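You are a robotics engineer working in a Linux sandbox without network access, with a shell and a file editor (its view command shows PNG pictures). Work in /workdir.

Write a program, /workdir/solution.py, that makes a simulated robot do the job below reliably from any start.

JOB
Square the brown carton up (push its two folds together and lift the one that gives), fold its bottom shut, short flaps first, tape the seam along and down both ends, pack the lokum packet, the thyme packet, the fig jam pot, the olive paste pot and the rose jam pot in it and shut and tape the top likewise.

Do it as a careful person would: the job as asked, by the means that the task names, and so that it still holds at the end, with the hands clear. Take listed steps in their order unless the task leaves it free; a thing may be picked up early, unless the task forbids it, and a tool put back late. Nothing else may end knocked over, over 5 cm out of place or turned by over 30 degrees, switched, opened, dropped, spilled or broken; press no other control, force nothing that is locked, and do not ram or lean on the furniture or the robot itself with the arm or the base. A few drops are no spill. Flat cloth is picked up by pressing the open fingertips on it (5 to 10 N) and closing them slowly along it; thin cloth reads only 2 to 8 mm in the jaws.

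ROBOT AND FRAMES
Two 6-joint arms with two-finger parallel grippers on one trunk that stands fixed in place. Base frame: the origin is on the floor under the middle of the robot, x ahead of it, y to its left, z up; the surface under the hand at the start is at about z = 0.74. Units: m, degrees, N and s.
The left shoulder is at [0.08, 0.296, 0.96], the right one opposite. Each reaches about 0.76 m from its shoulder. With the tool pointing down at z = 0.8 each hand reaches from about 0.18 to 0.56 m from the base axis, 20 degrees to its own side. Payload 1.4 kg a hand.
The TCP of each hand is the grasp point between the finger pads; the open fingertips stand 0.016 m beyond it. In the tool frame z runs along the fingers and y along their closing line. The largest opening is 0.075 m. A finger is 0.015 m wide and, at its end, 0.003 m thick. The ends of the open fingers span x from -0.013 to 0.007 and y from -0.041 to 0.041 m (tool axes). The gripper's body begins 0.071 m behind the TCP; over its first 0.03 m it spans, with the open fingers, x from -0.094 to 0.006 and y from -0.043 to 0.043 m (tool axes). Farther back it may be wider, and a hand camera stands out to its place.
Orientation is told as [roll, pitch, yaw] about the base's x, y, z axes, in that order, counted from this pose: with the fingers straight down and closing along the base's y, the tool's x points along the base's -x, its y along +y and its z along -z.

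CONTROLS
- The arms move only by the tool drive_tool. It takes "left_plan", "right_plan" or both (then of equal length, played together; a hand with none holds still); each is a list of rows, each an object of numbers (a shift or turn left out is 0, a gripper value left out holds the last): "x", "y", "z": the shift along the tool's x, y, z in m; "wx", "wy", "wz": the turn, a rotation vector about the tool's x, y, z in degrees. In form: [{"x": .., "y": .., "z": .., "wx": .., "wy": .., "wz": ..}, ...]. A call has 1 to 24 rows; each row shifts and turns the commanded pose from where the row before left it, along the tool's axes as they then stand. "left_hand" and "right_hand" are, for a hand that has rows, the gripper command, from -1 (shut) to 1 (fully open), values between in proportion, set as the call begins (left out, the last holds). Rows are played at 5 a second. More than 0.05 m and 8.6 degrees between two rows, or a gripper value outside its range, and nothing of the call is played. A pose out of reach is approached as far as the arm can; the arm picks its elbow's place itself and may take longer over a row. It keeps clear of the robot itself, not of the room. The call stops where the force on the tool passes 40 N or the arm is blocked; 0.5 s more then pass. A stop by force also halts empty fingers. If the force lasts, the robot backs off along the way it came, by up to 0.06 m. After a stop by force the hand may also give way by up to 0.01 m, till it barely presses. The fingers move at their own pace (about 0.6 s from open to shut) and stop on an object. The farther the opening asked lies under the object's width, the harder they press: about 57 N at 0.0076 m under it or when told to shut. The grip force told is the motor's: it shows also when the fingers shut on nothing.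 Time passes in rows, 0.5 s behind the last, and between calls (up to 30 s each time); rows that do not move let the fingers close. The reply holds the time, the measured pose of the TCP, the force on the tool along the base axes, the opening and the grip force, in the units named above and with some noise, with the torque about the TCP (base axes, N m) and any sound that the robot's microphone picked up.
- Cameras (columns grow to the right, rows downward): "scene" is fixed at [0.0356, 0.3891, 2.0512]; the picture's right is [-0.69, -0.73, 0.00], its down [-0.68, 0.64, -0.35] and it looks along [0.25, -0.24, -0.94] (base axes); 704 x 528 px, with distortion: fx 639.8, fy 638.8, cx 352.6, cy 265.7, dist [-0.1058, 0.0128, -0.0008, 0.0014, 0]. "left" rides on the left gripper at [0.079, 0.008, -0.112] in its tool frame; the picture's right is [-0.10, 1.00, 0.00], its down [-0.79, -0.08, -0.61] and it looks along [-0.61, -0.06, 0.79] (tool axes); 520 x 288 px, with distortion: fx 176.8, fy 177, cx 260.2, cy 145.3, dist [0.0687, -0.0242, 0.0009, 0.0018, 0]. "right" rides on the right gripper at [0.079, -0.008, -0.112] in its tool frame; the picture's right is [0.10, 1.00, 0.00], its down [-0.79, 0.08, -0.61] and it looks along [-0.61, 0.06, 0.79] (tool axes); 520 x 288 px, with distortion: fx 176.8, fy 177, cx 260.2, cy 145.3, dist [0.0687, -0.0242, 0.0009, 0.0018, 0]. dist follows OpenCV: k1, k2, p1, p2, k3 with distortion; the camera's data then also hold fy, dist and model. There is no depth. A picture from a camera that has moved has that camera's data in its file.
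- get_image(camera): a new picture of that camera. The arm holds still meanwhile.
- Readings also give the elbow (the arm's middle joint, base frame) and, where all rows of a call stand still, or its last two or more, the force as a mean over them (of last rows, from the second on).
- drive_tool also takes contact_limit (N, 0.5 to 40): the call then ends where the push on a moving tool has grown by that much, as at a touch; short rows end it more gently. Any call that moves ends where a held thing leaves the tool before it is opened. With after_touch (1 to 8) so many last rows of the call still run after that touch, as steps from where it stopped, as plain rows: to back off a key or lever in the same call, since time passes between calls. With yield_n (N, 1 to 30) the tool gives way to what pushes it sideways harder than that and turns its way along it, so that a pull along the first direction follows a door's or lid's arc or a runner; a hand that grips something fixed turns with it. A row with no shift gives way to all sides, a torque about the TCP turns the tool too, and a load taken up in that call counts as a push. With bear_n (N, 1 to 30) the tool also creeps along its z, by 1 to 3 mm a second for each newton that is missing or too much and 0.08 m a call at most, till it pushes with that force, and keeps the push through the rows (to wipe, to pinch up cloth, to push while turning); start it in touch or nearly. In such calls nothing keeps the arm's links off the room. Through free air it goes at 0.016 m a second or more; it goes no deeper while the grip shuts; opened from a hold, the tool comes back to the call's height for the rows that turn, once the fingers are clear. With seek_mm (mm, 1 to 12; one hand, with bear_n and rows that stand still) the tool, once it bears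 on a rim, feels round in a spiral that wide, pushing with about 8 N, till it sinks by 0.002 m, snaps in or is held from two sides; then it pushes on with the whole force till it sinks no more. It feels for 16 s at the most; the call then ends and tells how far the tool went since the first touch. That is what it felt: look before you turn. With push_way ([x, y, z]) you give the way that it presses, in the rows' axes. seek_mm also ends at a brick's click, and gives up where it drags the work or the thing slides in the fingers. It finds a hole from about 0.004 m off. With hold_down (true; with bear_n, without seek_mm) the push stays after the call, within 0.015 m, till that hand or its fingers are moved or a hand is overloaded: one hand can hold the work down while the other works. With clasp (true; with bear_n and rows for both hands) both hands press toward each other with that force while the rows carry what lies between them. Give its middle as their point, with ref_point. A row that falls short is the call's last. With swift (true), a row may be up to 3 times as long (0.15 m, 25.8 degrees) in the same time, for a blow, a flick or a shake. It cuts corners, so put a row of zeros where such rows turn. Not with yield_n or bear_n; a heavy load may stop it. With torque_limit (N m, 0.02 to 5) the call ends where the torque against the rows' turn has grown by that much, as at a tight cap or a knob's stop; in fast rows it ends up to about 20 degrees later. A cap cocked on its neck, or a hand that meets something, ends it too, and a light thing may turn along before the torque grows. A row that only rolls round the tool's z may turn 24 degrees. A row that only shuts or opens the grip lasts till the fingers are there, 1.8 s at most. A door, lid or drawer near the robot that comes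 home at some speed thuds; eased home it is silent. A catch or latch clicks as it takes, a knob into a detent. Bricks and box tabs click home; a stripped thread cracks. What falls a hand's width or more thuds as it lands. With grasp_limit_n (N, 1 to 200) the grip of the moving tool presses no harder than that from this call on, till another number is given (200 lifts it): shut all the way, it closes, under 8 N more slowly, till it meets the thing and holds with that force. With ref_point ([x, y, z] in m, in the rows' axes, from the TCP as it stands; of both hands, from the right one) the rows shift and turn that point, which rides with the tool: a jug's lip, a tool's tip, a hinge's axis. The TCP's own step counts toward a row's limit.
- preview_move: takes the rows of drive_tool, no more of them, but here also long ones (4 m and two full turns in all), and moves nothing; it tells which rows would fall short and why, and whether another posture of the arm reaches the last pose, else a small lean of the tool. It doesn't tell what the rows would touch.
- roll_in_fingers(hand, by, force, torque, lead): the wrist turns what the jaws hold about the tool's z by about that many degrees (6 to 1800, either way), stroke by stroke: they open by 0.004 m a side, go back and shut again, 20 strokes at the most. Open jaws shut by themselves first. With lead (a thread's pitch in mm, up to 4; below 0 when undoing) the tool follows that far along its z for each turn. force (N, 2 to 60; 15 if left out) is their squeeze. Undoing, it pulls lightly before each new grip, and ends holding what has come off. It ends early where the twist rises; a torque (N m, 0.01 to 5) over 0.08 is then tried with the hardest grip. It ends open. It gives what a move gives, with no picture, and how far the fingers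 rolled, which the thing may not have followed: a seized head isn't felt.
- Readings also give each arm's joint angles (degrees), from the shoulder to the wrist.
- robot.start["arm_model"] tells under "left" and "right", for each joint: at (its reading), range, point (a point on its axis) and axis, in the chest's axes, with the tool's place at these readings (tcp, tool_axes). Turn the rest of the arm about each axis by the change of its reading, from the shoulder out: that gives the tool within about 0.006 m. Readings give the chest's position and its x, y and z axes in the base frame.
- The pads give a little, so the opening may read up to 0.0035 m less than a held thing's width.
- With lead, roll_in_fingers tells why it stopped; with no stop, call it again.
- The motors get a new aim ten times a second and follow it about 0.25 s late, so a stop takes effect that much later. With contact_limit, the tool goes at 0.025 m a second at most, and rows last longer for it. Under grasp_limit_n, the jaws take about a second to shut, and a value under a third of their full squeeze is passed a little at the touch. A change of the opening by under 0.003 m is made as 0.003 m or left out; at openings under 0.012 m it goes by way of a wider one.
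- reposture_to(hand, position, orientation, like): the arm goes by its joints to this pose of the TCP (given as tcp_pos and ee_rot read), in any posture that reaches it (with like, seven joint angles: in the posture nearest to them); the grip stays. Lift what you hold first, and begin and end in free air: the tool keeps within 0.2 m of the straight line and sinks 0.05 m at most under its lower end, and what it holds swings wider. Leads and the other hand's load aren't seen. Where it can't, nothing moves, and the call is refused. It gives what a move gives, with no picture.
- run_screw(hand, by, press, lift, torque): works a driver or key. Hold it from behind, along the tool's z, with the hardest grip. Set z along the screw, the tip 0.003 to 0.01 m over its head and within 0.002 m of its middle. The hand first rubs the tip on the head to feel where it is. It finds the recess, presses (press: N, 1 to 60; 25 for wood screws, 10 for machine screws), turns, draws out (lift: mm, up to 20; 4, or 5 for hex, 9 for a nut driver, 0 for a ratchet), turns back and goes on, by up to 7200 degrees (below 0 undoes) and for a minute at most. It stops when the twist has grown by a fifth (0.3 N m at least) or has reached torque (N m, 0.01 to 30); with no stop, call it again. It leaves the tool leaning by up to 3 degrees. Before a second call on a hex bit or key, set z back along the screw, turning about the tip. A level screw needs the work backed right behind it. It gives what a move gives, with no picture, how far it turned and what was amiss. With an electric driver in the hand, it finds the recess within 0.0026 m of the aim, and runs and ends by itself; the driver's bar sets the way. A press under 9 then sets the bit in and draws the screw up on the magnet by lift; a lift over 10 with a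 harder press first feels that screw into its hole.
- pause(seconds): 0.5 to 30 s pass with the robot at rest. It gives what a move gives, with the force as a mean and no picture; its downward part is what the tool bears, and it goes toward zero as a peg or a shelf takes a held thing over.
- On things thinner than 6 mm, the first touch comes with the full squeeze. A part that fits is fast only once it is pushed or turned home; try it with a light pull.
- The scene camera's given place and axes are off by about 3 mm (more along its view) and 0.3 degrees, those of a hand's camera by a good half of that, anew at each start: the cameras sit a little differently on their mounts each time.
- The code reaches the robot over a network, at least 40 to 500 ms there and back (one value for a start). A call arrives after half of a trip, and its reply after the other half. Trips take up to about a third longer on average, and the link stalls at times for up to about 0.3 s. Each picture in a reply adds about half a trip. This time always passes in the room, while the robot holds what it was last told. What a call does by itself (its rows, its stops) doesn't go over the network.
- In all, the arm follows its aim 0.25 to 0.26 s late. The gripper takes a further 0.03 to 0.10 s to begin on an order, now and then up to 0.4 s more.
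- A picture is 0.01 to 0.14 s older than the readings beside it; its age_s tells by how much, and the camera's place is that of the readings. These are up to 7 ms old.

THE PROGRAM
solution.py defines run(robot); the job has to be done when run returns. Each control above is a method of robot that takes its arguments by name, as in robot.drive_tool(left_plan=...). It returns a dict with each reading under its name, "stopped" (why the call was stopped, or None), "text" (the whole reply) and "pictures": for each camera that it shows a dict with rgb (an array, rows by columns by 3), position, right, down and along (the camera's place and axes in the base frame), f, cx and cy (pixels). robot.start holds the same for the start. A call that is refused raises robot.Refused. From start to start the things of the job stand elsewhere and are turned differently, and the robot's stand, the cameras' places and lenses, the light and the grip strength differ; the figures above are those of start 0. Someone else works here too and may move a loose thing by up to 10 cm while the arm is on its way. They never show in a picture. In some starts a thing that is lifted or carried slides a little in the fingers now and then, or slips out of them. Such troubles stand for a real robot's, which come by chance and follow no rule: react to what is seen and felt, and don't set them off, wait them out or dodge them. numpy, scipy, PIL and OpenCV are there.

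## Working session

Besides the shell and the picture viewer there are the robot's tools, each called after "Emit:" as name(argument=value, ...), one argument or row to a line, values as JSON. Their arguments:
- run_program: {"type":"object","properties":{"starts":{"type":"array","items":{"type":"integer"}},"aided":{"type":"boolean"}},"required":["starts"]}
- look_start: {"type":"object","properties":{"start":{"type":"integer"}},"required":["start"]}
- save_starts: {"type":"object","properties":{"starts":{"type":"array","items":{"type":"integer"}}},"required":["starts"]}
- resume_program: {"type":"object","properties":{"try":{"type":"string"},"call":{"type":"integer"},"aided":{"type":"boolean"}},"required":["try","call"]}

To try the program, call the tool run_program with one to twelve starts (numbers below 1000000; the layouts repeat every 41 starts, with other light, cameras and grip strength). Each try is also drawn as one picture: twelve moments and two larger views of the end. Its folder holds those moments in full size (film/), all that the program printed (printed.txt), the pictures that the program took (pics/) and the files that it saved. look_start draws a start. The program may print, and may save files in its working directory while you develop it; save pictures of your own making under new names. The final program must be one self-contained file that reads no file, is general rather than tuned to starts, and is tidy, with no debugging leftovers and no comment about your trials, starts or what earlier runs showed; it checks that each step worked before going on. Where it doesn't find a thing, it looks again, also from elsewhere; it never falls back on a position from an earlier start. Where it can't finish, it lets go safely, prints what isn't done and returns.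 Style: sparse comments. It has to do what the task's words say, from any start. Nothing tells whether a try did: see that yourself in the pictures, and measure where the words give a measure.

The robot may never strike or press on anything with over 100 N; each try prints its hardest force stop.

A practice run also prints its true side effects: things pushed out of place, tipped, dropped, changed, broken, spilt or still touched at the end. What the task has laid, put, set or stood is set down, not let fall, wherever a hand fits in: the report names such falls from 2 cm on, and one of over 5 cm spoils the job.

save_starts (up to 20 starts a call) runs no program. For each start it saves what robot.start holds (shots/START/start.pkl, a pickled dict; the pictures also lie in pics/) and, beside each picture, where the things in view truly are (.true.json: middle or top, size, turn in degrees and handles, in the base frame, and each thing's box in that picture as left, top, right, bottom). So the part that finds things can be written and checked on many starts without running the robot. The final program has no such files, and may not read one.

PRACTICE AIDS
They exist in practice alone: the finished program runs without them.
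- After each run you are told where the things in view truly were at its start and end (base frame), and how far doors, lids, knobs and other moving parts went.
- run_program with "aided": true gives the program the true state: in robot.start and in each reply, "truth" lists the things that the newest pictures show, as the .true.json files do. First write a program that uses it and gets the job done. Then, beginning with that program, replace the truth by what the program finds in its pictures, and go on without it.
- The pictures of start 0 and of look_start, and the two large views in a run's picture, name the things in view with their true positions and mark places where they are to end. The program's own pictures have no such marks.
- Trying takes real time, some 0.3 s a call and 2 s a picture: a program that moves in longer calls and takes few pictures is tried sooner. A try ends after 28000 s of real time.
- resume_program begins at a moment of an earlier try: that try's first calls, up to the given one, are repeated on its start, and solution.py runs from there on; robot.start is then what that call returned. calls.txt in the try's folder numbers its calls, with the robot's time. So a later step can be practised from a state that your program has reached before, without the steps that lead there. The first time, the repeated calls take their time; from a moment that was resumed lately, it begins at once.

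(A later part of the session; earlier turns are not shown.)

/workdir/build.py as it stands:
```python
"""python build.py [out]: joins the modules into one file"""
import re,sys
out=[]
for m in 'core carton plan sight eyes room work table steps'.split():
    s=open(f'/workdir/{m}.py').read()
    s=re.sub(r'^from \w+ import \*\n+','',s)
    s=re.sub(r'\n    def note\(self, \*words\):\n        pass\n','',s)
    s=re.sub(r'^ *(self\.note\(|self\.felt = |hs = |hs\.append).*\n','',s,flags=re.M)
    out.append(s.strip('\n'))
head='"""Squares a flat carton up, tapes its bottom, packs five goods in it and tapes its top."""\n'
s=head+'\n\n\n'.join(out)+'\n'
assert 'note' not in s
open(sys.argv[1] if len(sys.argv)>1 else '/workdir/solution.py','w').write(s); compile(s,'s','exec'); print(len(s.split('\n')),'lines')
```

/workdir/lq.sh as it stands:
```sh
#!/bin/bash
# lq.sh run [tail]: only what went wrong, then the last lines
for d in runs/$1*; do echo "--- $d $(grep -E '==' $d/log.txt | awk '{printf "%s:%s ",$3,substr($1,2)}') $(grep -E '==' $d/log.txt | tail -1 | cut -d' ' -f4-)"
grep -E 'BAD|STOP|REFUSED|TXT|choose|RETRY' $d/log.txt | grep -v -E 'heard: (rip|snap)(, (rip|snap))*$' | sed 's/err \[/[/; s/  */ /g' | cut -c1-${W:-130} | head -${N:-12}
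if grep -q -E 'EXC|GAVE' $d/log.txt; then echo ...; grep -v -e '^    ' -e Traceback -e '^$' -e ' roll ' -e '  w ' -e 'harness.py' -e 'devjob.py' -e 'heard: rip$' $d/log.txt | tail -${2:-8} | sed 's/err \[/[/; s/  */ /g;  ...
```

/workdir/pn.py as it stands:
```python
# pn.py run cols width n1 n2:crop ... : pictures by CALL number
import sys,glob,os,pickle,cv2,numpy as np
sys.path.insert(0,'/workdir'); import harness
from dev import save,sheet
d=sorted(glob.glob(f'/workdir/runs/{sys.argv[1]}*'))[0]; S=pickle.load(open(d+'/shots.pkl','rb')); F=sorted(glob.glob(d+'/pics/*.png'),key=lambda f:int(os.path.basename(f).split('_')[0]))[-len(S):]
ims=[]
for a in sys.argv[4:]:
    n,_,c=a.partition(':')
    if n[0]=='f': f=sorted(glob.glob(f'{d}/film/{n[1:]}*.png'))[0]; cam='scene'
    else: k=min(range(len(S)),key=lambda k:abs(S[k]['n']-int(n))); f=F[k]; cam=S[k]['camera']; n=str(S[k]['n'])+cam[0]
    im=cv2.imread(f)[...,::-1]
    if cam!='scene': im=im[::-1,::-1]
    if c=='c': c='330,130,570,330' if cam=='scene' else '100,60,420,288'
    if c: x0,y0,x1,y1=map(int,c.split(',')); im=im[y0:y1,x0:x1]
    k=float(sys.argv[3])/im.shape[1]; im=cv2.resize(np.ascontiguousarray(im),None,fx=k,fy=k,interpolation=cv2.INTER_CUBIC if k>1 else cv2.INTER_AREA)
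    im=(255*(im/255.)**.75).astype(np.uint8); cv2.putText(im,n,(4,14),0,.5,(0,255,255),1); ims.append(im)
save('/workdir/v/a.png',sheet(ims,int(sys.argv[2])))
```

```bash
cd /workdir && python build.py && R=$(ls runs | tail -1 | cut -c1-3) && N=14 W=190 ./lq.sh $R 3 | grep -v 'would meet the other arm.*snap'; for f in runs/$R*/log.txt; do echo $f; grep -E 'note seat|see splay|LOPS|gun top' $f | cut -c1-120; done
```

```text
2696 lines
--- runs/098_start5006 0:62 1:62 2:134 3:191 4:262 5:462 6:518 7:715 8:743 9:821 10:906 11:926  t=1545 cpu=92 real=2739 rss=517
#96 TXT left hand out of reach, approached as far as the arm can: row 7 (row 7: the arm would meet the robot's body; short by 0.005 m and 1.0 degrees)
#305 RETRY the tape gun has slid in the fingers tape:485/run_tape:394/check_hold:359 o(416 -82 51.9) 87 89,90,90,90 [('red tape gun', [576, -207, 1074], 101.0, 94)]
#326 see take_flap o(396 -65 55.5) 87 52,89,53,89 [-5, 4] [1. 1.] BAD o(391 -61 56.0) 88 36,90,52,90 
#335 see take_flap o(398 -59 54.6) 87 52,89,53,89 [-6, 3] [0. 1.] BAD o(392 -56 55.0) 88 38,90,52,90 
#344 see take_flap o(400 -53 53.4) 87 52,89,53,89 [-6, 3] [0. 1.] BAD o(394 -50 53.8) 88 39,90,52,90 
#352 RETRY the front flap is not to be taken tape:477/shift:186/take_flap:155 o(402 -47 51.6) 87 52,89,53,89 []
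#539 see splay s(373 -48 41.2) 93 -1,-0,1,1 [-6, 2] [ 1. -0.] BAD s(366 -46 42.2) 93 -2,-2,5,-19 
#542 see splay s(373 -48 41.2) 93 -1,-0,1,1 [-4, 0] [1. 0.] BAD s(369 -48 41.9) 93 -2,2,6,-15 
#909 loc tape (453 -430 43.0) err (-17 -3 1.5) BAD 
--- runs/098_start5044 0:63 1:81 2:217 3:273 4:344 5:428 6:477 7:629 8:656 9:735 10:856 11:879  t=1637 cpu=82 real=2809 rss=502
#761 RETRY the tape gun has slid in the fingers tape:485/run_tape:394/check_hold:359 s(413 -78 44.9) 93 88,90,90,90 [('red tape gun', [565, -214, 1004], 69.0, 102)]
--- runs/098_start6015 0:61 1:80 2:137 3:194 4:265 5:372 6:435  t=714 cpu=54 real=1377 rss=516
#575 loc rose (364 248 150.0) err (9 90 0.0) BAD 
#578 loc rose (364 248 150.0) err (-4 130 0.0) BAD 
#581 loc rose (364 248 150.0) err (-6 140 0.0) BAD 
#590 RETRY the rose jam pot is not to be taken pack_good:720/take_good:67/take_good:157 s(369 -47 41.6) 93 -1,-38,1,-41 []
#640 RETRY the rose jam pot is not to be seen pack_good:710/retrieve:641/look_for:310 s(369 -47 41.6) 93 -1,-38,1,-41 []
#691 RETRY the rose jam pot is not to be seen pack_good:710/retrieve:641/look_for:310 s(369 -47 41.6) 93 -1,-38,1,-41 []
#742 RETRY the rose jam pot is not to be seen pack_good:710/retrieve:641/look_for:310 s(369 -47 41.6) 93 -1,-38,1,-41 []
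...
The above exception was the direct cause of the following exception:
 steps.py 801, in do
core.Trouble: the rose jam pot is not to be seen
--- runs/098_start6016 0:62 1:83 2:184 3:252 4:325 5:479 6:526 7:792 8:827 9:912 10:1004 11:1049  t=1956 cpu=100 real=3142 rss=456
#374 RETRY the tape gun has slid in the fingers tape:485/run_tape:394/check_hold:359 o(429 -88 54.0) 87 90,90,90,90 [('red tape gun', [593, -205, 1083], 151.0, 90)]
#526 see tip_over s(381 -61 61.1) 93 2,0,1,1 [-5, -5] [-5. 0.] BAD s(376 -66 55.9) 93 -1,-0,-2,1 
#547 see splay s(378 -52 41.6) 93 -1,0,1,1 [-6, -1] [-1. 0.] BAD s(372 -53 41.0) 93 2,-22,6,2 
#550 see splay s(378 -52 41.7) 93 -1,0,1,1 [-5, 2] [-1. -0.] BAD s(373 -51 40.9) 92 -2,-17,6,4 
#608 STOP stopped in row 4 (left hand): the held thing left the tool; the commanded pose is now the measured one
#611 RETRY what the hand held has slipped out pack_good:720/take_good:67/take_good:158/lift:101/move:62/move:55/move:359 s(369 -47 41.3) 93 -1,-38,1,-41 [('lokum packet', [459, 236, 759], -3
#643 STOP stopped in row 4 (left hand): the held thing left the tool; the commanded pose is now the measured one
#646 RETRY what the hand held has slipped out pack_good:720/take_good:67/take_good:158/lift:101/move:62/move:55/move:359 s(369 -47 41.3) 93 -1,-38,1,-41 [('lokum packet', [450, 240, 759], -2
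#886 see check_flap s(425 -79 44.9) 93 -2,85,52,92 [-7, 3] [-1. 1.] BAD s(418 -76 44.0) 94 3,90,11,90 
runs/098_start5006/log.txt
#302 note seat 14.0 7873
#397 note seat 1.1 7648
#413 note gun top roller [2, -58, 186] off [-2, -1, -3] o(420 -75 51.6) 87 90,90,90,90
#536 LOPSIDED near
#539 see splay s(373 -48 41.2) 93 -1,-0,1,1 err [-6, 2] [ 1. -0.] BAD s(366 -46 42.2) 93 -2,-2,5,-19 
#542 see splay s(373 -48 41.2) 93 -1,-0,1,1 err [-4, 0] [1. 0.] BAD s(369 -48 41.9) 93 -2,2,6,-15 
#553 see splay s(361 -38 40.2) 93 -1,-42,1,-2 err [-5, 2] [ 1. -1.]  
#573 see splay s(373 -48 41.9) 93 -1,-42,1,-1 err [-5, 2] [1. 0.]  
#576 see splay s(373 -48 41.9) 93 -1,-42,1,-1 err [-4, 1] [ 1. -0.]  
#588 see splay s(370 -45 42.1) 93 -1,-42,1,-38 err [-6, 2] [ 1. -0.]  
#841 note seat 1.2 7472
#857 note gun top roller [3, -56, 118] off [0, -1, -3] s(409 -74 41.9) 93 90,90,90,90
runs/098_start5044/log.txt
#363 note seat 0.5 6746
#379 note gun top roller [0, -55, 184] off [2, 4, 0] o(424 -95 53.6) 87 90,90,90,90
#498 see splay s(369 -49 42.5) 93 -1,-0,1,1 err [-2, 0] [-0. -0.]  
#501 see splay s(369 -49 42.4) 93 -1,-0,1,1 err [-1, -2] [-0. -0.]  
#512 see splay s(367 -48 42.0) 93 -1,-38,1,-38 err [-1, 0] [-0. -0.]  
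#758 note seat 11.8 6805
#794 note seat 0.7 6585
#810 note gun top roller [2, -56, 116] off [3, 4, -1] s(412 -78 45.0) 93 90,90,90,90
runs/098_start6015/log.txt
#309 note seat 0.8 7248
#325 note gun top roller [3, -56, 184] off [-3, 5, 0] o(425 -89 53.6) 87 90,90,90,90
#455 see splay s(366 -50 41.2) 93 -1,0,1,1 err [2, 3] [ 0. -0.]  
#458 see splay s(366 -49 41.2) 93 -1,0,1,1 err [4, 3] [ 1. -1.]  
#469 see splay s(367 -50 41.2) 93 -1,-38,1,-41 err [3, 3] [ 0. -1.]  
runs/098_start6016/log.txt
#371 note seat 6.1 6927
#409 note seat 0.9 6675
#425 note gun top roller [2, -56, 185] off [2, 3, -1] o(423 -87 53.2) 87 90,90,90,90
#544 LOPSIDED far
#547 see splay s(378 -52 41.6) 93 -1,0,1,1 err [-6, -1] [-1.  0.] BAD s(372 -53 41.0) 93 2,-22,6,2 
#550 see splay s(378 -52 41.7) 93 -1,0,1,1 err [-5, 2] [-1. -0.] BAD s(373 -51 40.9) 92 -2,-17,6,4 
#565 see splay s(379 -71 48.6) 93 -1,-10,1,-41 err [-5, 0] [-0. -1.]  
#585 see splay s(377 -51 41.5) 93 -1,-10,1,-41 err [-6, -4] [-0. -0.]  
#588 see splay s(377 -51 41.5) 93 -1,-10,1,-41 err [-3, 1] [-0. -1.]  
#599 see splay s(370 -47 41.3) 93 -1,-38,1,-41 err [-5, -1] [-0. -0.]  
#936 note seat 1.2 6674
#952 note gun top roller [3, -54, 117] off [4, 3, -2] s(425 -79 44.7) 93 90,90,90,90
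```

```bash
cd /workdir; sed -n '/^#56[0-9]/,/^#64[0-2]/p' runs/098_start6015/log.txt | grep -v '  w ' | cut -c1-170 | head -30; grep 'loc ' runs/098_start6015/log.txt | cut -c1-100; sed -n 275,323p work.py; sed -n 1,35p room.py; sed -n 84,135p room.py
```

```text
#560 see stow s(367 -48 41.0) 93 -1,-38,1,-41 err [3, 3] [-0.  0.]  
#566 note put olive paste pot [28, -64, 33] 12 tip [31, -61, 41]
#569 note left olive paste pot [31, -63, 29] 0 tip [0, -33, 232]
#571 see stow s(369 -47 41.5) 93 -1,-38,1,-41 err [2, 4] [-0.  1.]  
#571 packed [[0, -18], [28, -61]]
#575 loc rose  (364 248 150.0) err (9 90 0.0) BAD 
#578 loc rose  (364 248 150.0) err (-4 130 0.0) BAD 
#581 loc rose  (364 248 150.0) err (-6 140 0.0) BAD 
#581 opt pack_good [-68.07, 30.0]
#590 RETRY the rose jam pot is not to be taken pack_good:720/take_good:67/take_good:157 s(369 -47 41.6) 93 -1,-38,1,-41 []
#599 over s(371 -44 41.4) 93 -2,-35,2,-39 true s(369 -47 41.5) 93 -1,-38,1,-41
#600 recovered
#609 lie rose  spot [-122, 154] (0, 0) (-132 262 0.0) [0.78 0.08] true [364, 248, 765] tilt 0 yaw 150.0 
#616 lie rose  spot [-2, 102] (0, 0) (-17 72 0.0) [0.55 0.29] true [364, 248, 765] tilt 0 yaw 150.0 
#623 lie rose  spot [-2, -14] (0, 0) (2 35 0.0) [0.58 0.14] true [364, 248, 765] tilt 0 yaw 150.0 
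#630 lie rose  spot [70, -46] (0, 0) (8 15 -0.0) [0.7  0.25] true [364, 248, 765] tilt 0 yaw 150.0 
#637 lie rose  spot [126, -78] (0, 0) (157 -28 -0.0) [0.88 0.22] true [364, 248, 765] tilt 0 yaw 150.0 
#640 RETRY the rose jam pot is not to be seen pack_good:710/retrieve:641/look_for:310 s(369 -47 41.6) 93 -1,-38,1,-41 []
#56 loc tape  (484 -504 6.0) err (4 12 0.1)  
#56 loc lokum (535 226 138.0) err (4 7 2.0)  
#61 loc tray (460 240 138.0) err (2 3 1.2)  
#61 loc lokum (535 226 138.0) err (2 4 1.0)  
#61 loc thyme (446 307 138.0) err (1 3 0.0)  
#61 loc fig j (504 148 138.0) err (2 4 0.0)  
#61 loc olive (445 202 138.0) err (1 5 0.0)  
#61 loc rose  (386 256 138.0) err (1 2 0.0)  
#64 loc tray (460 240 138.0) err (0 3 -0.3)  
#80 loc tray (458 253 150.0) err (1 1 0.2)  
#268 loc tape  (484 -504 6.0) err (4 10 0.0)  
#284 loc tape  (489 -499 45.0) err (3 12 1.5)  
#288 loc tape  (489 -499 45.0) err (2 9 1.1)  
#474 loc lokum (534 256 150.0) err (1 3 0.0)  
#500 loc thyme (412 311 150.0) err (0 4 1.0)  
#524 loc fig j (503 169 150.0) err (0 3 0.0)  
#550 loc olive (433 208 150.0) err (1 5 0.0)  
#575 loc rose  (364 248 150.0) err (9 90 0.0) BAD 
#578 loc rose  (364 248 150.0) err (-4 130 0.0) BAD 
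#581 loc rose  (364 248 150.0) err (-6 140 0.0) BAD 
        """Finds a thing near its last place or near the middle given. A good is most likely right there, or on the tray."""
        last = self.places[name] if middle is None else middle
        allowed = self.table_near(last, radius)
        if name in GOODS and 'tray' in self.places:
            allowed = np.maximum(allowed, 1.35 * (near(last, 0.035) if middle is None else covered(self.places['tray'], TRAY - 0.012)))
            for other in GOODS.keys() & self.places.keys() - {name}:
                allowed[near(self.places[other], 0.028)] *= 0.6
        place = self.seek(name, hand, lambda views: find_thing(views, name, allowed), last, views)
        if name in self.places and name != 'tape gun':
            place[2] += 180 * round((self.places[name][2] - place[2]) / 180)
        self.places[name] = place

    def look_for(self, name):
        """Finds a good that may have fallen, however it lies: first from afar, then close by from two sides."""
        def look(middle, radius, before):
            self.watch('left', ring(V(*middle[:2], TABLE), radius, 0.025), 0.19 + radius, before, screen=screen)
            before.append(self.camera_place('left'))
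            return self.views('left')

        others = {other: place for other, place in self.places.items() if other not in (name, 'tray')}
        screen = Boxes(self.carton.plates() + self.things['leaflet'] + [(on_table(*place), BULK[other]) for other, place in others.items()])
        allowed = np.all([~near(place, 0.03) for place in others.values()], 0)
        views, before = look(self.places[name], 0.6 * self.lost[name], []), []
        for radius in self.lost[name] + V(0, 0, 0.05, 0.1, 0.2):
            views += look(self.places[name], 0.6 * radius, before)
            x = spot_fallen(views + self.views('scene'), name, allowed & self.table_near(self.places[name], radius), screen)
            sides = []
            close = [*look(x, 0.04, sides), *look(x, 0.04, sides)]
            lie, place, _, (colour, edges) = find_lie(close, name, x)
            self.note('lie', name, x, lie, place, (colour, edges))
            if colour > 0.06 and edges > 0.5:
                self.places[name], self.lies[name] = place, lie
                return
            views += close
            allowed &= ~near(x, 0.03)
        raise Trouble(f'the {name} is not to be seen')

    def look_over(self, loose=()):
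        """Finds the carton anew, from a good place to look."""
        self.watch('left', np.array([pose.p for pose, _ in self.carton.plates()]), 0.36)
        self.carton = self.seek('carton', 'left', lambda views: find_carton(views, [self.carton, *self.or_else], loose), self.carton.place)
        self.or_else = []

    def see(self, *cameras, loose=()):
        """Finds the carton anew, from where the hands are."""
        found = find_carton(self.views(*cameras), [self.carton, *self.or_else], loose)
        if found is None:
            raise Trouble('the carton is not as expected')
        self.carton, self.or_else = found, []
from eyes import *

# ---------------------------------------------------------------- the things on the table

TRAY = V(0.135, 0.075, 0.008)
# Colour, half sizes, and whether it is round.
GOODS = {
    'lokum packet': ('purple', V(0.04, 0.023, 0.015), False),
    'thyme packet': ('yellow', V(0.035, 0.022, 0.017), False),
    'fig jam pot': ('amber', V(0.023, 0.023, 0.0215), True),
    'olive paste pot': ('green', V(0.023, 0.023, 0.0215), True),
    'rose jam pot': ('white', V(0.023, 0.023, 0.0215), True),
}
# The colour of a pot's body, by that of its lid.
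FILLINGS = {'amber': 'fig', 'green': 'olive', 'white': 'pink'}
UPRIGHT = (0, 0)
# Half the length, half the width, and the height.
BULK = {'tray': V(0.135, 0.075, 0.012), 'tape gun': V(0.154, 0.065, 0.058),
        **{name: half * V(0.88, 0.88, 2) + 0.004 * Z if is_round else half * V(1, 1, 2) + 0.004 * Z for name, (_, half, is_round) in GOODS.items()}}


def find_front(views):
    """The table's front edge."""
    votes = chart(views, 'wood', 0)[:, abs(GRID[0, :, 1] + 0.3) < 0.35]
    return GRID[np.cumsum(np.percentile(votes, 70, axis=1))[:80].argmin(), 0, 0]


def leaflet_face(x):
    return [(on_table(*x) @ Pose(R=ry(-61)) @ Pose((0.152, 0, 0)), V(0.152, 0.212, 0.001))]


def leaflet_boxes(x):
    return [(leaflet_face(x)[0][0], V(0.156, 0.216, 0.005)), (on_table(*x) @ Pose((0.13, 0, 0)), V(0.08, 0.216, 0.09))]



def good_pose(name, x, lie=UPRIGHT):
    """A good at a place, tipped forward by its lie's first angle after being spun by the second."""
    R = ry(lie[0]) @ rz(lie[1])
    return on_table(*x) @ Pose((0.003 + abs(R[2]) @ GOODS[name][1]) * Z, R)


def find_good(views, name, allowed):
    colour, half, is_round = GOODS[name]
    votes = ndi.grey_closing(chart(views, colour, 0.002 + 2 * half[2] if is_round else 1.5 * half[2]), 5)
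    x, score = search([(votes, lambda u, v: spot(u, v, half[0], 0.012) if is_round else patch(u, v, *half[:2] + 0.004, 0.016))],
                      [0] if is_round else range(0, 180, 15), allowed)
    if score < 0.33:
        return None
    fits = [climb(lambda x: overlap(views, good_part(name, good_pose(name, x)))[0], x + V(0, 0, yaw), (0.004, 0.004, 8 * (not is_round)), 3)
            for yaw in ([0] if is_round else (0, 45, 90, 135))]
    return max(fits, key=lambda fit: fit[1])[0]


def fit_fallen(views, name, lie, x):
    """The place of a good that lies that way, how well it fits there, and how sure that is."""
    def colours(x):
        pose = good_pose(name, x, lie)
        body = [((FILLINGS[colour],), [pose @ ring(V(0, 0, 0), half[0] - 0.001, -half[2], half[2] - 0.01)])] if is_round else []
        return overlap(views, [((colour,), good_part(name, pose)[0][1]), *body])

    def box(x):
        return [(good_pose(name, x, lie), half - V(0.0007, 0.0007, 0) * is_round)]

    colour, half, is_round = GOODS[name]
    shape, turns = Drum if is_round else Boxes, lie[0] == 90 or not is_round
    x = climb(lambda x: colours(x)[0], x, (0.006, 0.006, 12 * turns), 2)[0]
    x = fit_edges(views, box, x, V(0.005, 0.005, 10 * turns + 1e-3), (0.003, 0.002, 0.0015, 0.0015), shape)
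    (votes, seen), edges = colours(x), trusts(views, shape(box(x)), 0.0015)
    return x, votes + seen * (edges - 0.5).sum() / (len(edges) + 5), (votes / (seen + 50), edges.sum() / (len(edges) + 1))


def find_lie(views, name, x):
    """How a fallen good lies, with the fit for that."""
    if GOODS[name][2]:
        guesses = [(UPRIGHT, 0), ((180, 0), 0), *product([(90, 0)], range(0, 360, 45))]
    else:
        guesses = product((UPRIGHT, (90, 0), (90, 90)), (0, 45, 90, 135))
    return max(((lie, *fit_fallen(views, name, lie, V(*x[:2], yaw))) for lie, yaw in guesses), key=lambda fit: fit[2])


def spot_fallen(views, name, allowed, screen):
    colour = GOODS[name][0]
    votes = chart(views, (colour, FILLINGS.get(colour, colour)), 0.025, screen, ndi.binary_dilation(allowed, iterations=10))
    return search([(votes, lambda u, v: spot(u, v, 0.02, 0.03) + patch(u, v, 0.016, 0.016))], [0], allowed)[0]
```

```bash
cd /workdir && python pn.py 098_start6015 4 440 571 572 574 575 577 578 580 581 2>&1 | tail -3
```

```text
(no output)
```

View /workdir/v/a.png

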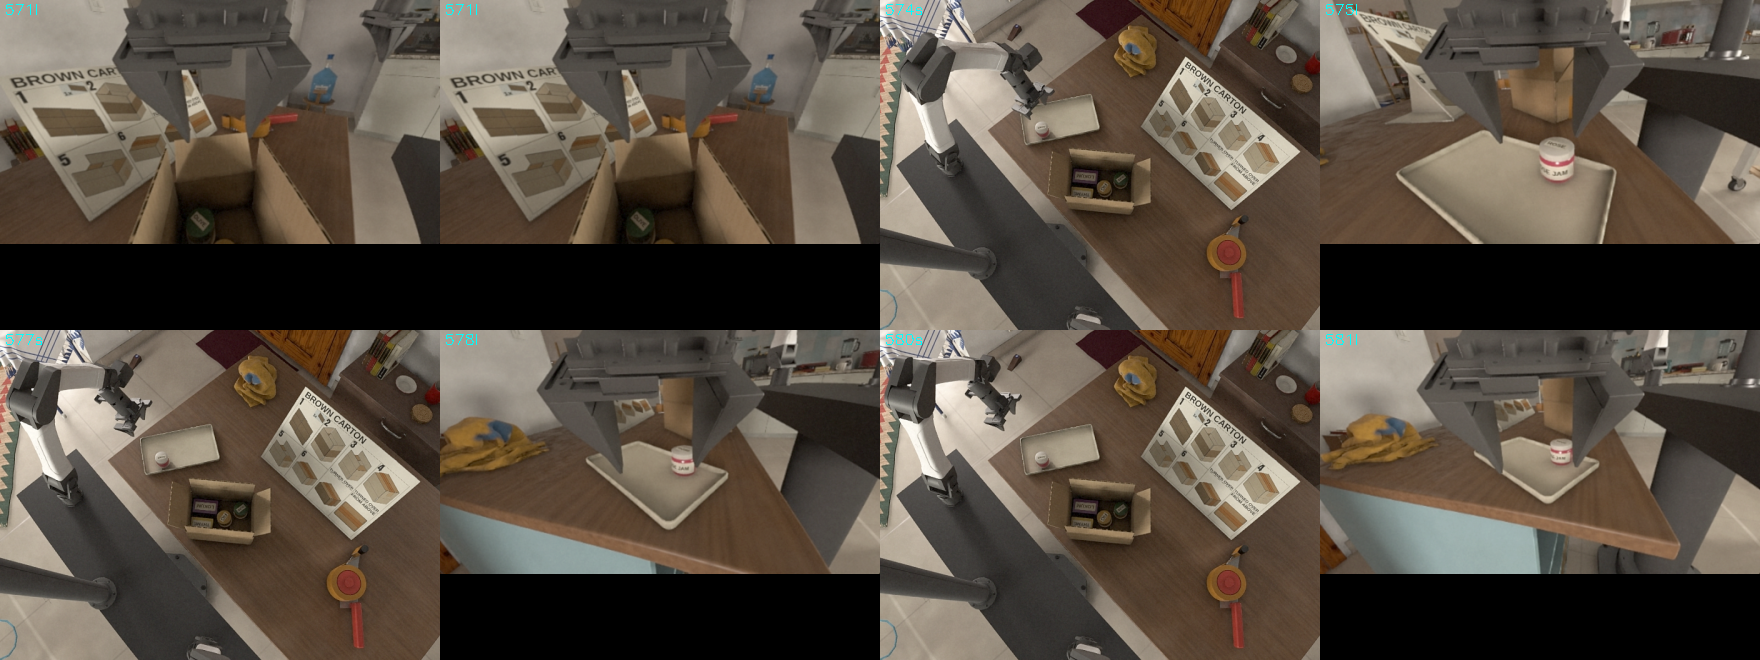

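```bash
cd /workdir && grep -n "^def \|^class \|^[A-Z_]* = " room.py | head -100
```

```text
5:TRAY = V(0.135, 0.075, 0.008)
7:GOODS = {
15:FILLINGS = {'amber': 'fig', 'green': 'olive', 'white': 'pink'}
16:UPRIGHT = (0, 0)
18:BULK = {'tray': V(0.135, 0.075, 0.012), 'tape gun': V(0.154, 0.065, 0.058),
22:def find_front(views):
28:def leaflet_face(x):
32:def leaflet_boxes(x):
36:def find_leaflet(views, front):
45:def gun_parts(pose):
50:def lying_gun(x):
54:def find_gun(views, allowed):
64:def hub_pixels(view, pose):
71:def find_held_gun(views, pose):
80:def good_part(name, pose):
85:def good_pose(name, x, lie=UPRIGHT):
91:def find_good(views, name, allowed):
103:def fit_fallen(views, name, lie, x):
121:def find_lie(views, name, x):
130:def spot_fallen(views, name, allowed, screen):
136:def near(point, radius):
140:def covered(place, half):
144:def find_tray(views, allowed):
159:def find_thing(views, name, allowed):
163:def refine(views, carton, blurs=(0.005, 0.004, 0.003, 0.002, 0.0015, 0.001)):
168:def silhouette(views, carton, grown=0):
172:def likeness(views, carton, wall=None):
184:def fit_flaps(views, carton, walls):
196:def fit_place(views, carton, loose):
212:def find_carton(views, guesses, loose=()):
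226:def tape_patches(carton, part):
233:def tape_contrast(view, patch):
```

```bash
cd /workdir && sed -n 1,162p room.py
```

```text
from eyes import *

# ---------------------------------------------------------------- the things on the table

TRAY = V(0.135, 0.075, 0.008)
# Colour, half sizes, and whether it is round.
GOODS = {
    'lokum packet': ('purple', V(0.04, 0.023, 0.015), False),
    'thyme packet': ('yellow', V(0.035, 0.022, 0.017), False),
    'fig jam pot': ('amber', V(0.023, 0.023, 0.0215), True),
    'olive paste pot': ('green', V(0.023, 0.023, 0.0215), True),
    'rose jam pot': ('white', V(0.023, 0.023, 0.0215), True),
}
# The colour of a pot's body, by that of its lid.
FILLINGS = {'amber': 'fig', 'green': 'olive', 'white': 'pink'}
UPRIGHT = (0, 0)
# Half the length, half the width, and the height.
BULK = {'tray': V(0.135, 0.075, 0.012), 'tape gun': V(0.154, 0.065, 0.058),
        **{name: half * V(0.88, 0.88, 2) + 0.004 * Z if is_round else half * V(1, 1, 2) + 0.004 * Z for name, (_, half, is_round) in GOODS.items()}}


def find_front(views):
    """The table's front edge."""
    votes = chart(views, 'wood', 0)[:, abs(GRID[0, :, 1] + 0.3) < 0.35]
    return GRID[np.cumsum(np.percentile(votes, 70, axis=1))[:80].argmin(), 0, 0]


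def leaflet_face(x):
    return [(on_table(*x) @ Pose(R=ry(-61)) @ Pose((0.152, 0, 0)), V(0.152, 0.212, 0.001))]


def leaflet_boxes(x):
    return [(leaflet_face(x)[0][0], V(0.156, 0.216, 0.005)), (on_table(*x) @ Pose((0.13, 0, 0)), V(0.08, 0.216, 0.09))]


def find_leaflet(views, front):
    def foot(u, v):
        return patch(u - 0.012, v, 0.012, 0.21) - 0.5 * patch(u + 0.012, v, 0.012, 0.21) - 0.5 * patch(u - 0.004, abs(v) - 0.23, 0.008, 0.016)

    x, score = search([(chart(views, 'pale', 0), foot)], range(-36, 37, 4), abs(GRID[..., 0] - front - 0.42) < 0.2)
    x = climb(lambda x: overlap(views, [('pale', Boxes(leaflet_face(x)).corners())])[0], x, (0.004, 0.008, 2), 1)[0]
    return fit_edges(views, leaflet_face, x, V(0.01, 0.02, 3)) if score > 0.3 else None


def gun_parts(pose):
    return [('pink', [pose @ (CORNERS * V(0.064, 0.011, 0.015) + V(-0.086, -0.023, 0))]),
            ('pink', [pose @ ring(V(0.037, 0.003, 0), 0.036, 0.025)])]


def lying_gun(x):
    return on_table(*x) + 0.029 * Z


def find_gun(views, allowed):
    red, warm = chart(views, 'red', 0.045), chart(views, 'warm', 0.05)
    x, score = search([(red, lambda u, v: patch(u + 0.086, v + 0.023, 0.06, 0.011, 0.012) + 0.5 * spot(u - 0.037, v - 0.003, 0.036, 0.016)),
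                       (warm, lambda u, v: spot(u - 0.037, v - 0.003, 0.053, 0.016))], range(-180, 180, 6), allowed)
    if score < 0.25:
        return None
    starts = [x + rz(x[2]) @ V(along, 0, 0) for along in (0, 0.045, -0.045, 0.09, -0.09)]
    return max((climb(lambda x: overlap(views, gun_parts(lying_gun(x)))[0], start, (0.004, 0.004, 2)) for start in starts), key=lambda fit: fit[1])[0]


def hub_pixels(view, pose):
    """The red hub of a gun that has about this pose."""
    zone = np.zeros_like(view.robot)
    cv2.fillConvexPoly(zone, cv2.convexHull(np.int32(view.project(pose @ ring(V(0.037, 0.003, 0.025), 0.05, 0), True))), 1)
    return ndi.binary_fill_holes(ndi.binary_opening((view.vote('pink') > 0) & (zone > 0), iterations=2))


def find_held_gun(views, pose):
    """The gun, which has this pose unless it has slid between the fingers."""
    def slid(x):
        return pose @ Pose((x[0] - 0.045, 0, x[1] - 0.008), ry(x[2])) @ Pose((0.045, 0, 0.008))

    fits = [climb(lambda x: overlap(views, gun_parts(slid(x)))[0], V(0, 0, angle), (0.003, 0.003, 3), 2) for angle in (0, 20, 40, -20)]
    return slid(max(fits, key=lambda fit: fit[1])[0])


def good_part(name, pose):
    colour, half, is_round = GOODS[name]
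    return [(colour, [pose @ (ring(V(0, 0, 0), half[0], half[2] - 0.01, half[2]) if is_round else CORNERS * half)])]


def good_pose(name, x, lie=UPRIGHT):
    """A good at a place, tipped forward by its lie's first angle after being spun by the second."""
    R = ry(lie[0]) @ rz(lie[1])
    return on_table(*x) @ Pose((0.003 + abs(R[2]) @ GOODS[name][1]) * Z, R)


def find_good(views, name, allowed):
    colour, half, is_round = GOODS[name]
    votes = ndi.grey_closing(chart(views, colour, 0.002 + 2 * half[2] if is_round else 1.5 * half[2]), 5)
    x, score = search([(votes, lambda u, v: spot(u, v, half[0], 0.012) if is_round else patch(u, v, *half[:2] + 0.004, 0.016))],
                      [0] if is_round else range(0, 180, 15), allowed)
    if score < 0.33:
        return None
    fits = [climb(lambda x: overlap(views, good_part(name, good_pose(name, x)))[0], x + V(0, 0, yaw), (0.004, 0.004, 8 * (not is_round)), 3)
            for yaw in ([0] if is_round else (0, 45, 90, 135))]
    return max(fits, key=lambda fit: fit[1])[0]


def fit_fallen(views, name, lie, x):
    """The place of a good that lies that way, how well it fits there, and how sure that is."""
    def colours(x):
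        pose = good_pose(name, x, lie)
        body = [((FILLINGS[colour],), [pose @ ring(V(0, 0, 0), half[0] - 0.001, -half[2], half[2] - 0.01)])] if is_round else []
        return overlap(views, [((colour,), good_part(name, pose)[0][1]), *body])

    def box(x):
        return [(good_pose(name, x, lie), half - V(0.0007, 0.0007, 0) * is_round)]

    colour, half, is_round = GOODS[name]
    shape, turns = Drum if is_round else Boxes, lie[0] == 90 or not is_round
    x = climb(lambda x: colours(x)[0], x, (0.006, 0.006, 12 * turns), 2)[0]
    x = fit_edges(views, box, x, V(0.005, 0.005, 10 * turns + 1e-3), (0.003, 0.002, 0.0015, 0.0015), shape)
    (votes, seen), edges = colours(x), trusts(views, shape(box(x)), 0.0015)
    return x, votes + seen * (edges - 0.5).sum() / (len(edges) + 5), (votes / (seen + 50), edges.sum() / (len(edges) + 1))


def find_lie(views, name, x):
    """How a fallen good lies, with the fit for that."""
    if GOODS[name][2]:
        guesses = [(UPRIGHT, 0), ((180, 0), 0), *product([(90, 0)], range(0, 360, 45))]
    else:
        guesses = product((UPRIGHT, (90, 0), (90, 90)), (0, 45, 90, 135))
    return max(((lie, *fit_fallen(views, name, lie, V(*x[:2], yaw))) for lie, yaw in guesses), key=lambda fit: fit[2])


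def spot_fallen(views, name, allowed, screen):
    colour = GOODS[name][0]
    votes = chart(views, (colour, FILLINGS.get(colour, colour)), 0.025, screen, ndi.binary_dilation(allowed, iterations=10))
    return search([(votes, lambda u, v: spot(u, v, 0.02, 0.03) + patch(u, v, 0.016, 0.016))], [0], allowed)[0]


def near(point, radius):
    return np.linalg.norm(GRID[..., :2] - point[:2], axis=-1) < radius


def covered(place, half):
    return (abs(on_table(*place).inv() @ GRID)[..., :2] < half[:2]).all(-1)


def find_tray(views, allowed):
    def plate(x):
        return [(on_table(*x) + 0.011 * Z, V(*TRAY[:2], 0.001))]

    def worth(x):
        model = Boxes(plate(x))
        return 150 * (trusts(views, model, 0.001) - 0.5).sum() - overlap(views, [('wood', model.corners())])[0]

    x, score = search([(-chart(views, 'wood', 0.01), lambda u, v: patch(u, v, *TRAY[:2], 0.02))], range(0, 180, 4), allowed)
    if score < 0.4:
        return None
    starts = [x + rz(x[2]) @ V(u, v, 0) for u, v in ((0, 0), (0.018, 0), (-0.018, 0), (0, 0.012), (0, -0.012))]
    return max((fit_edges(views, plate, start, V(0.01, 0.01, 4)) for start in starts), key=worth)


def find_thing(views, name, allowed):
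    return find_good(views, name, allowed) if name in GOODS else (find_tray if name == 'tray' else find_gun)(views, allowed)
```

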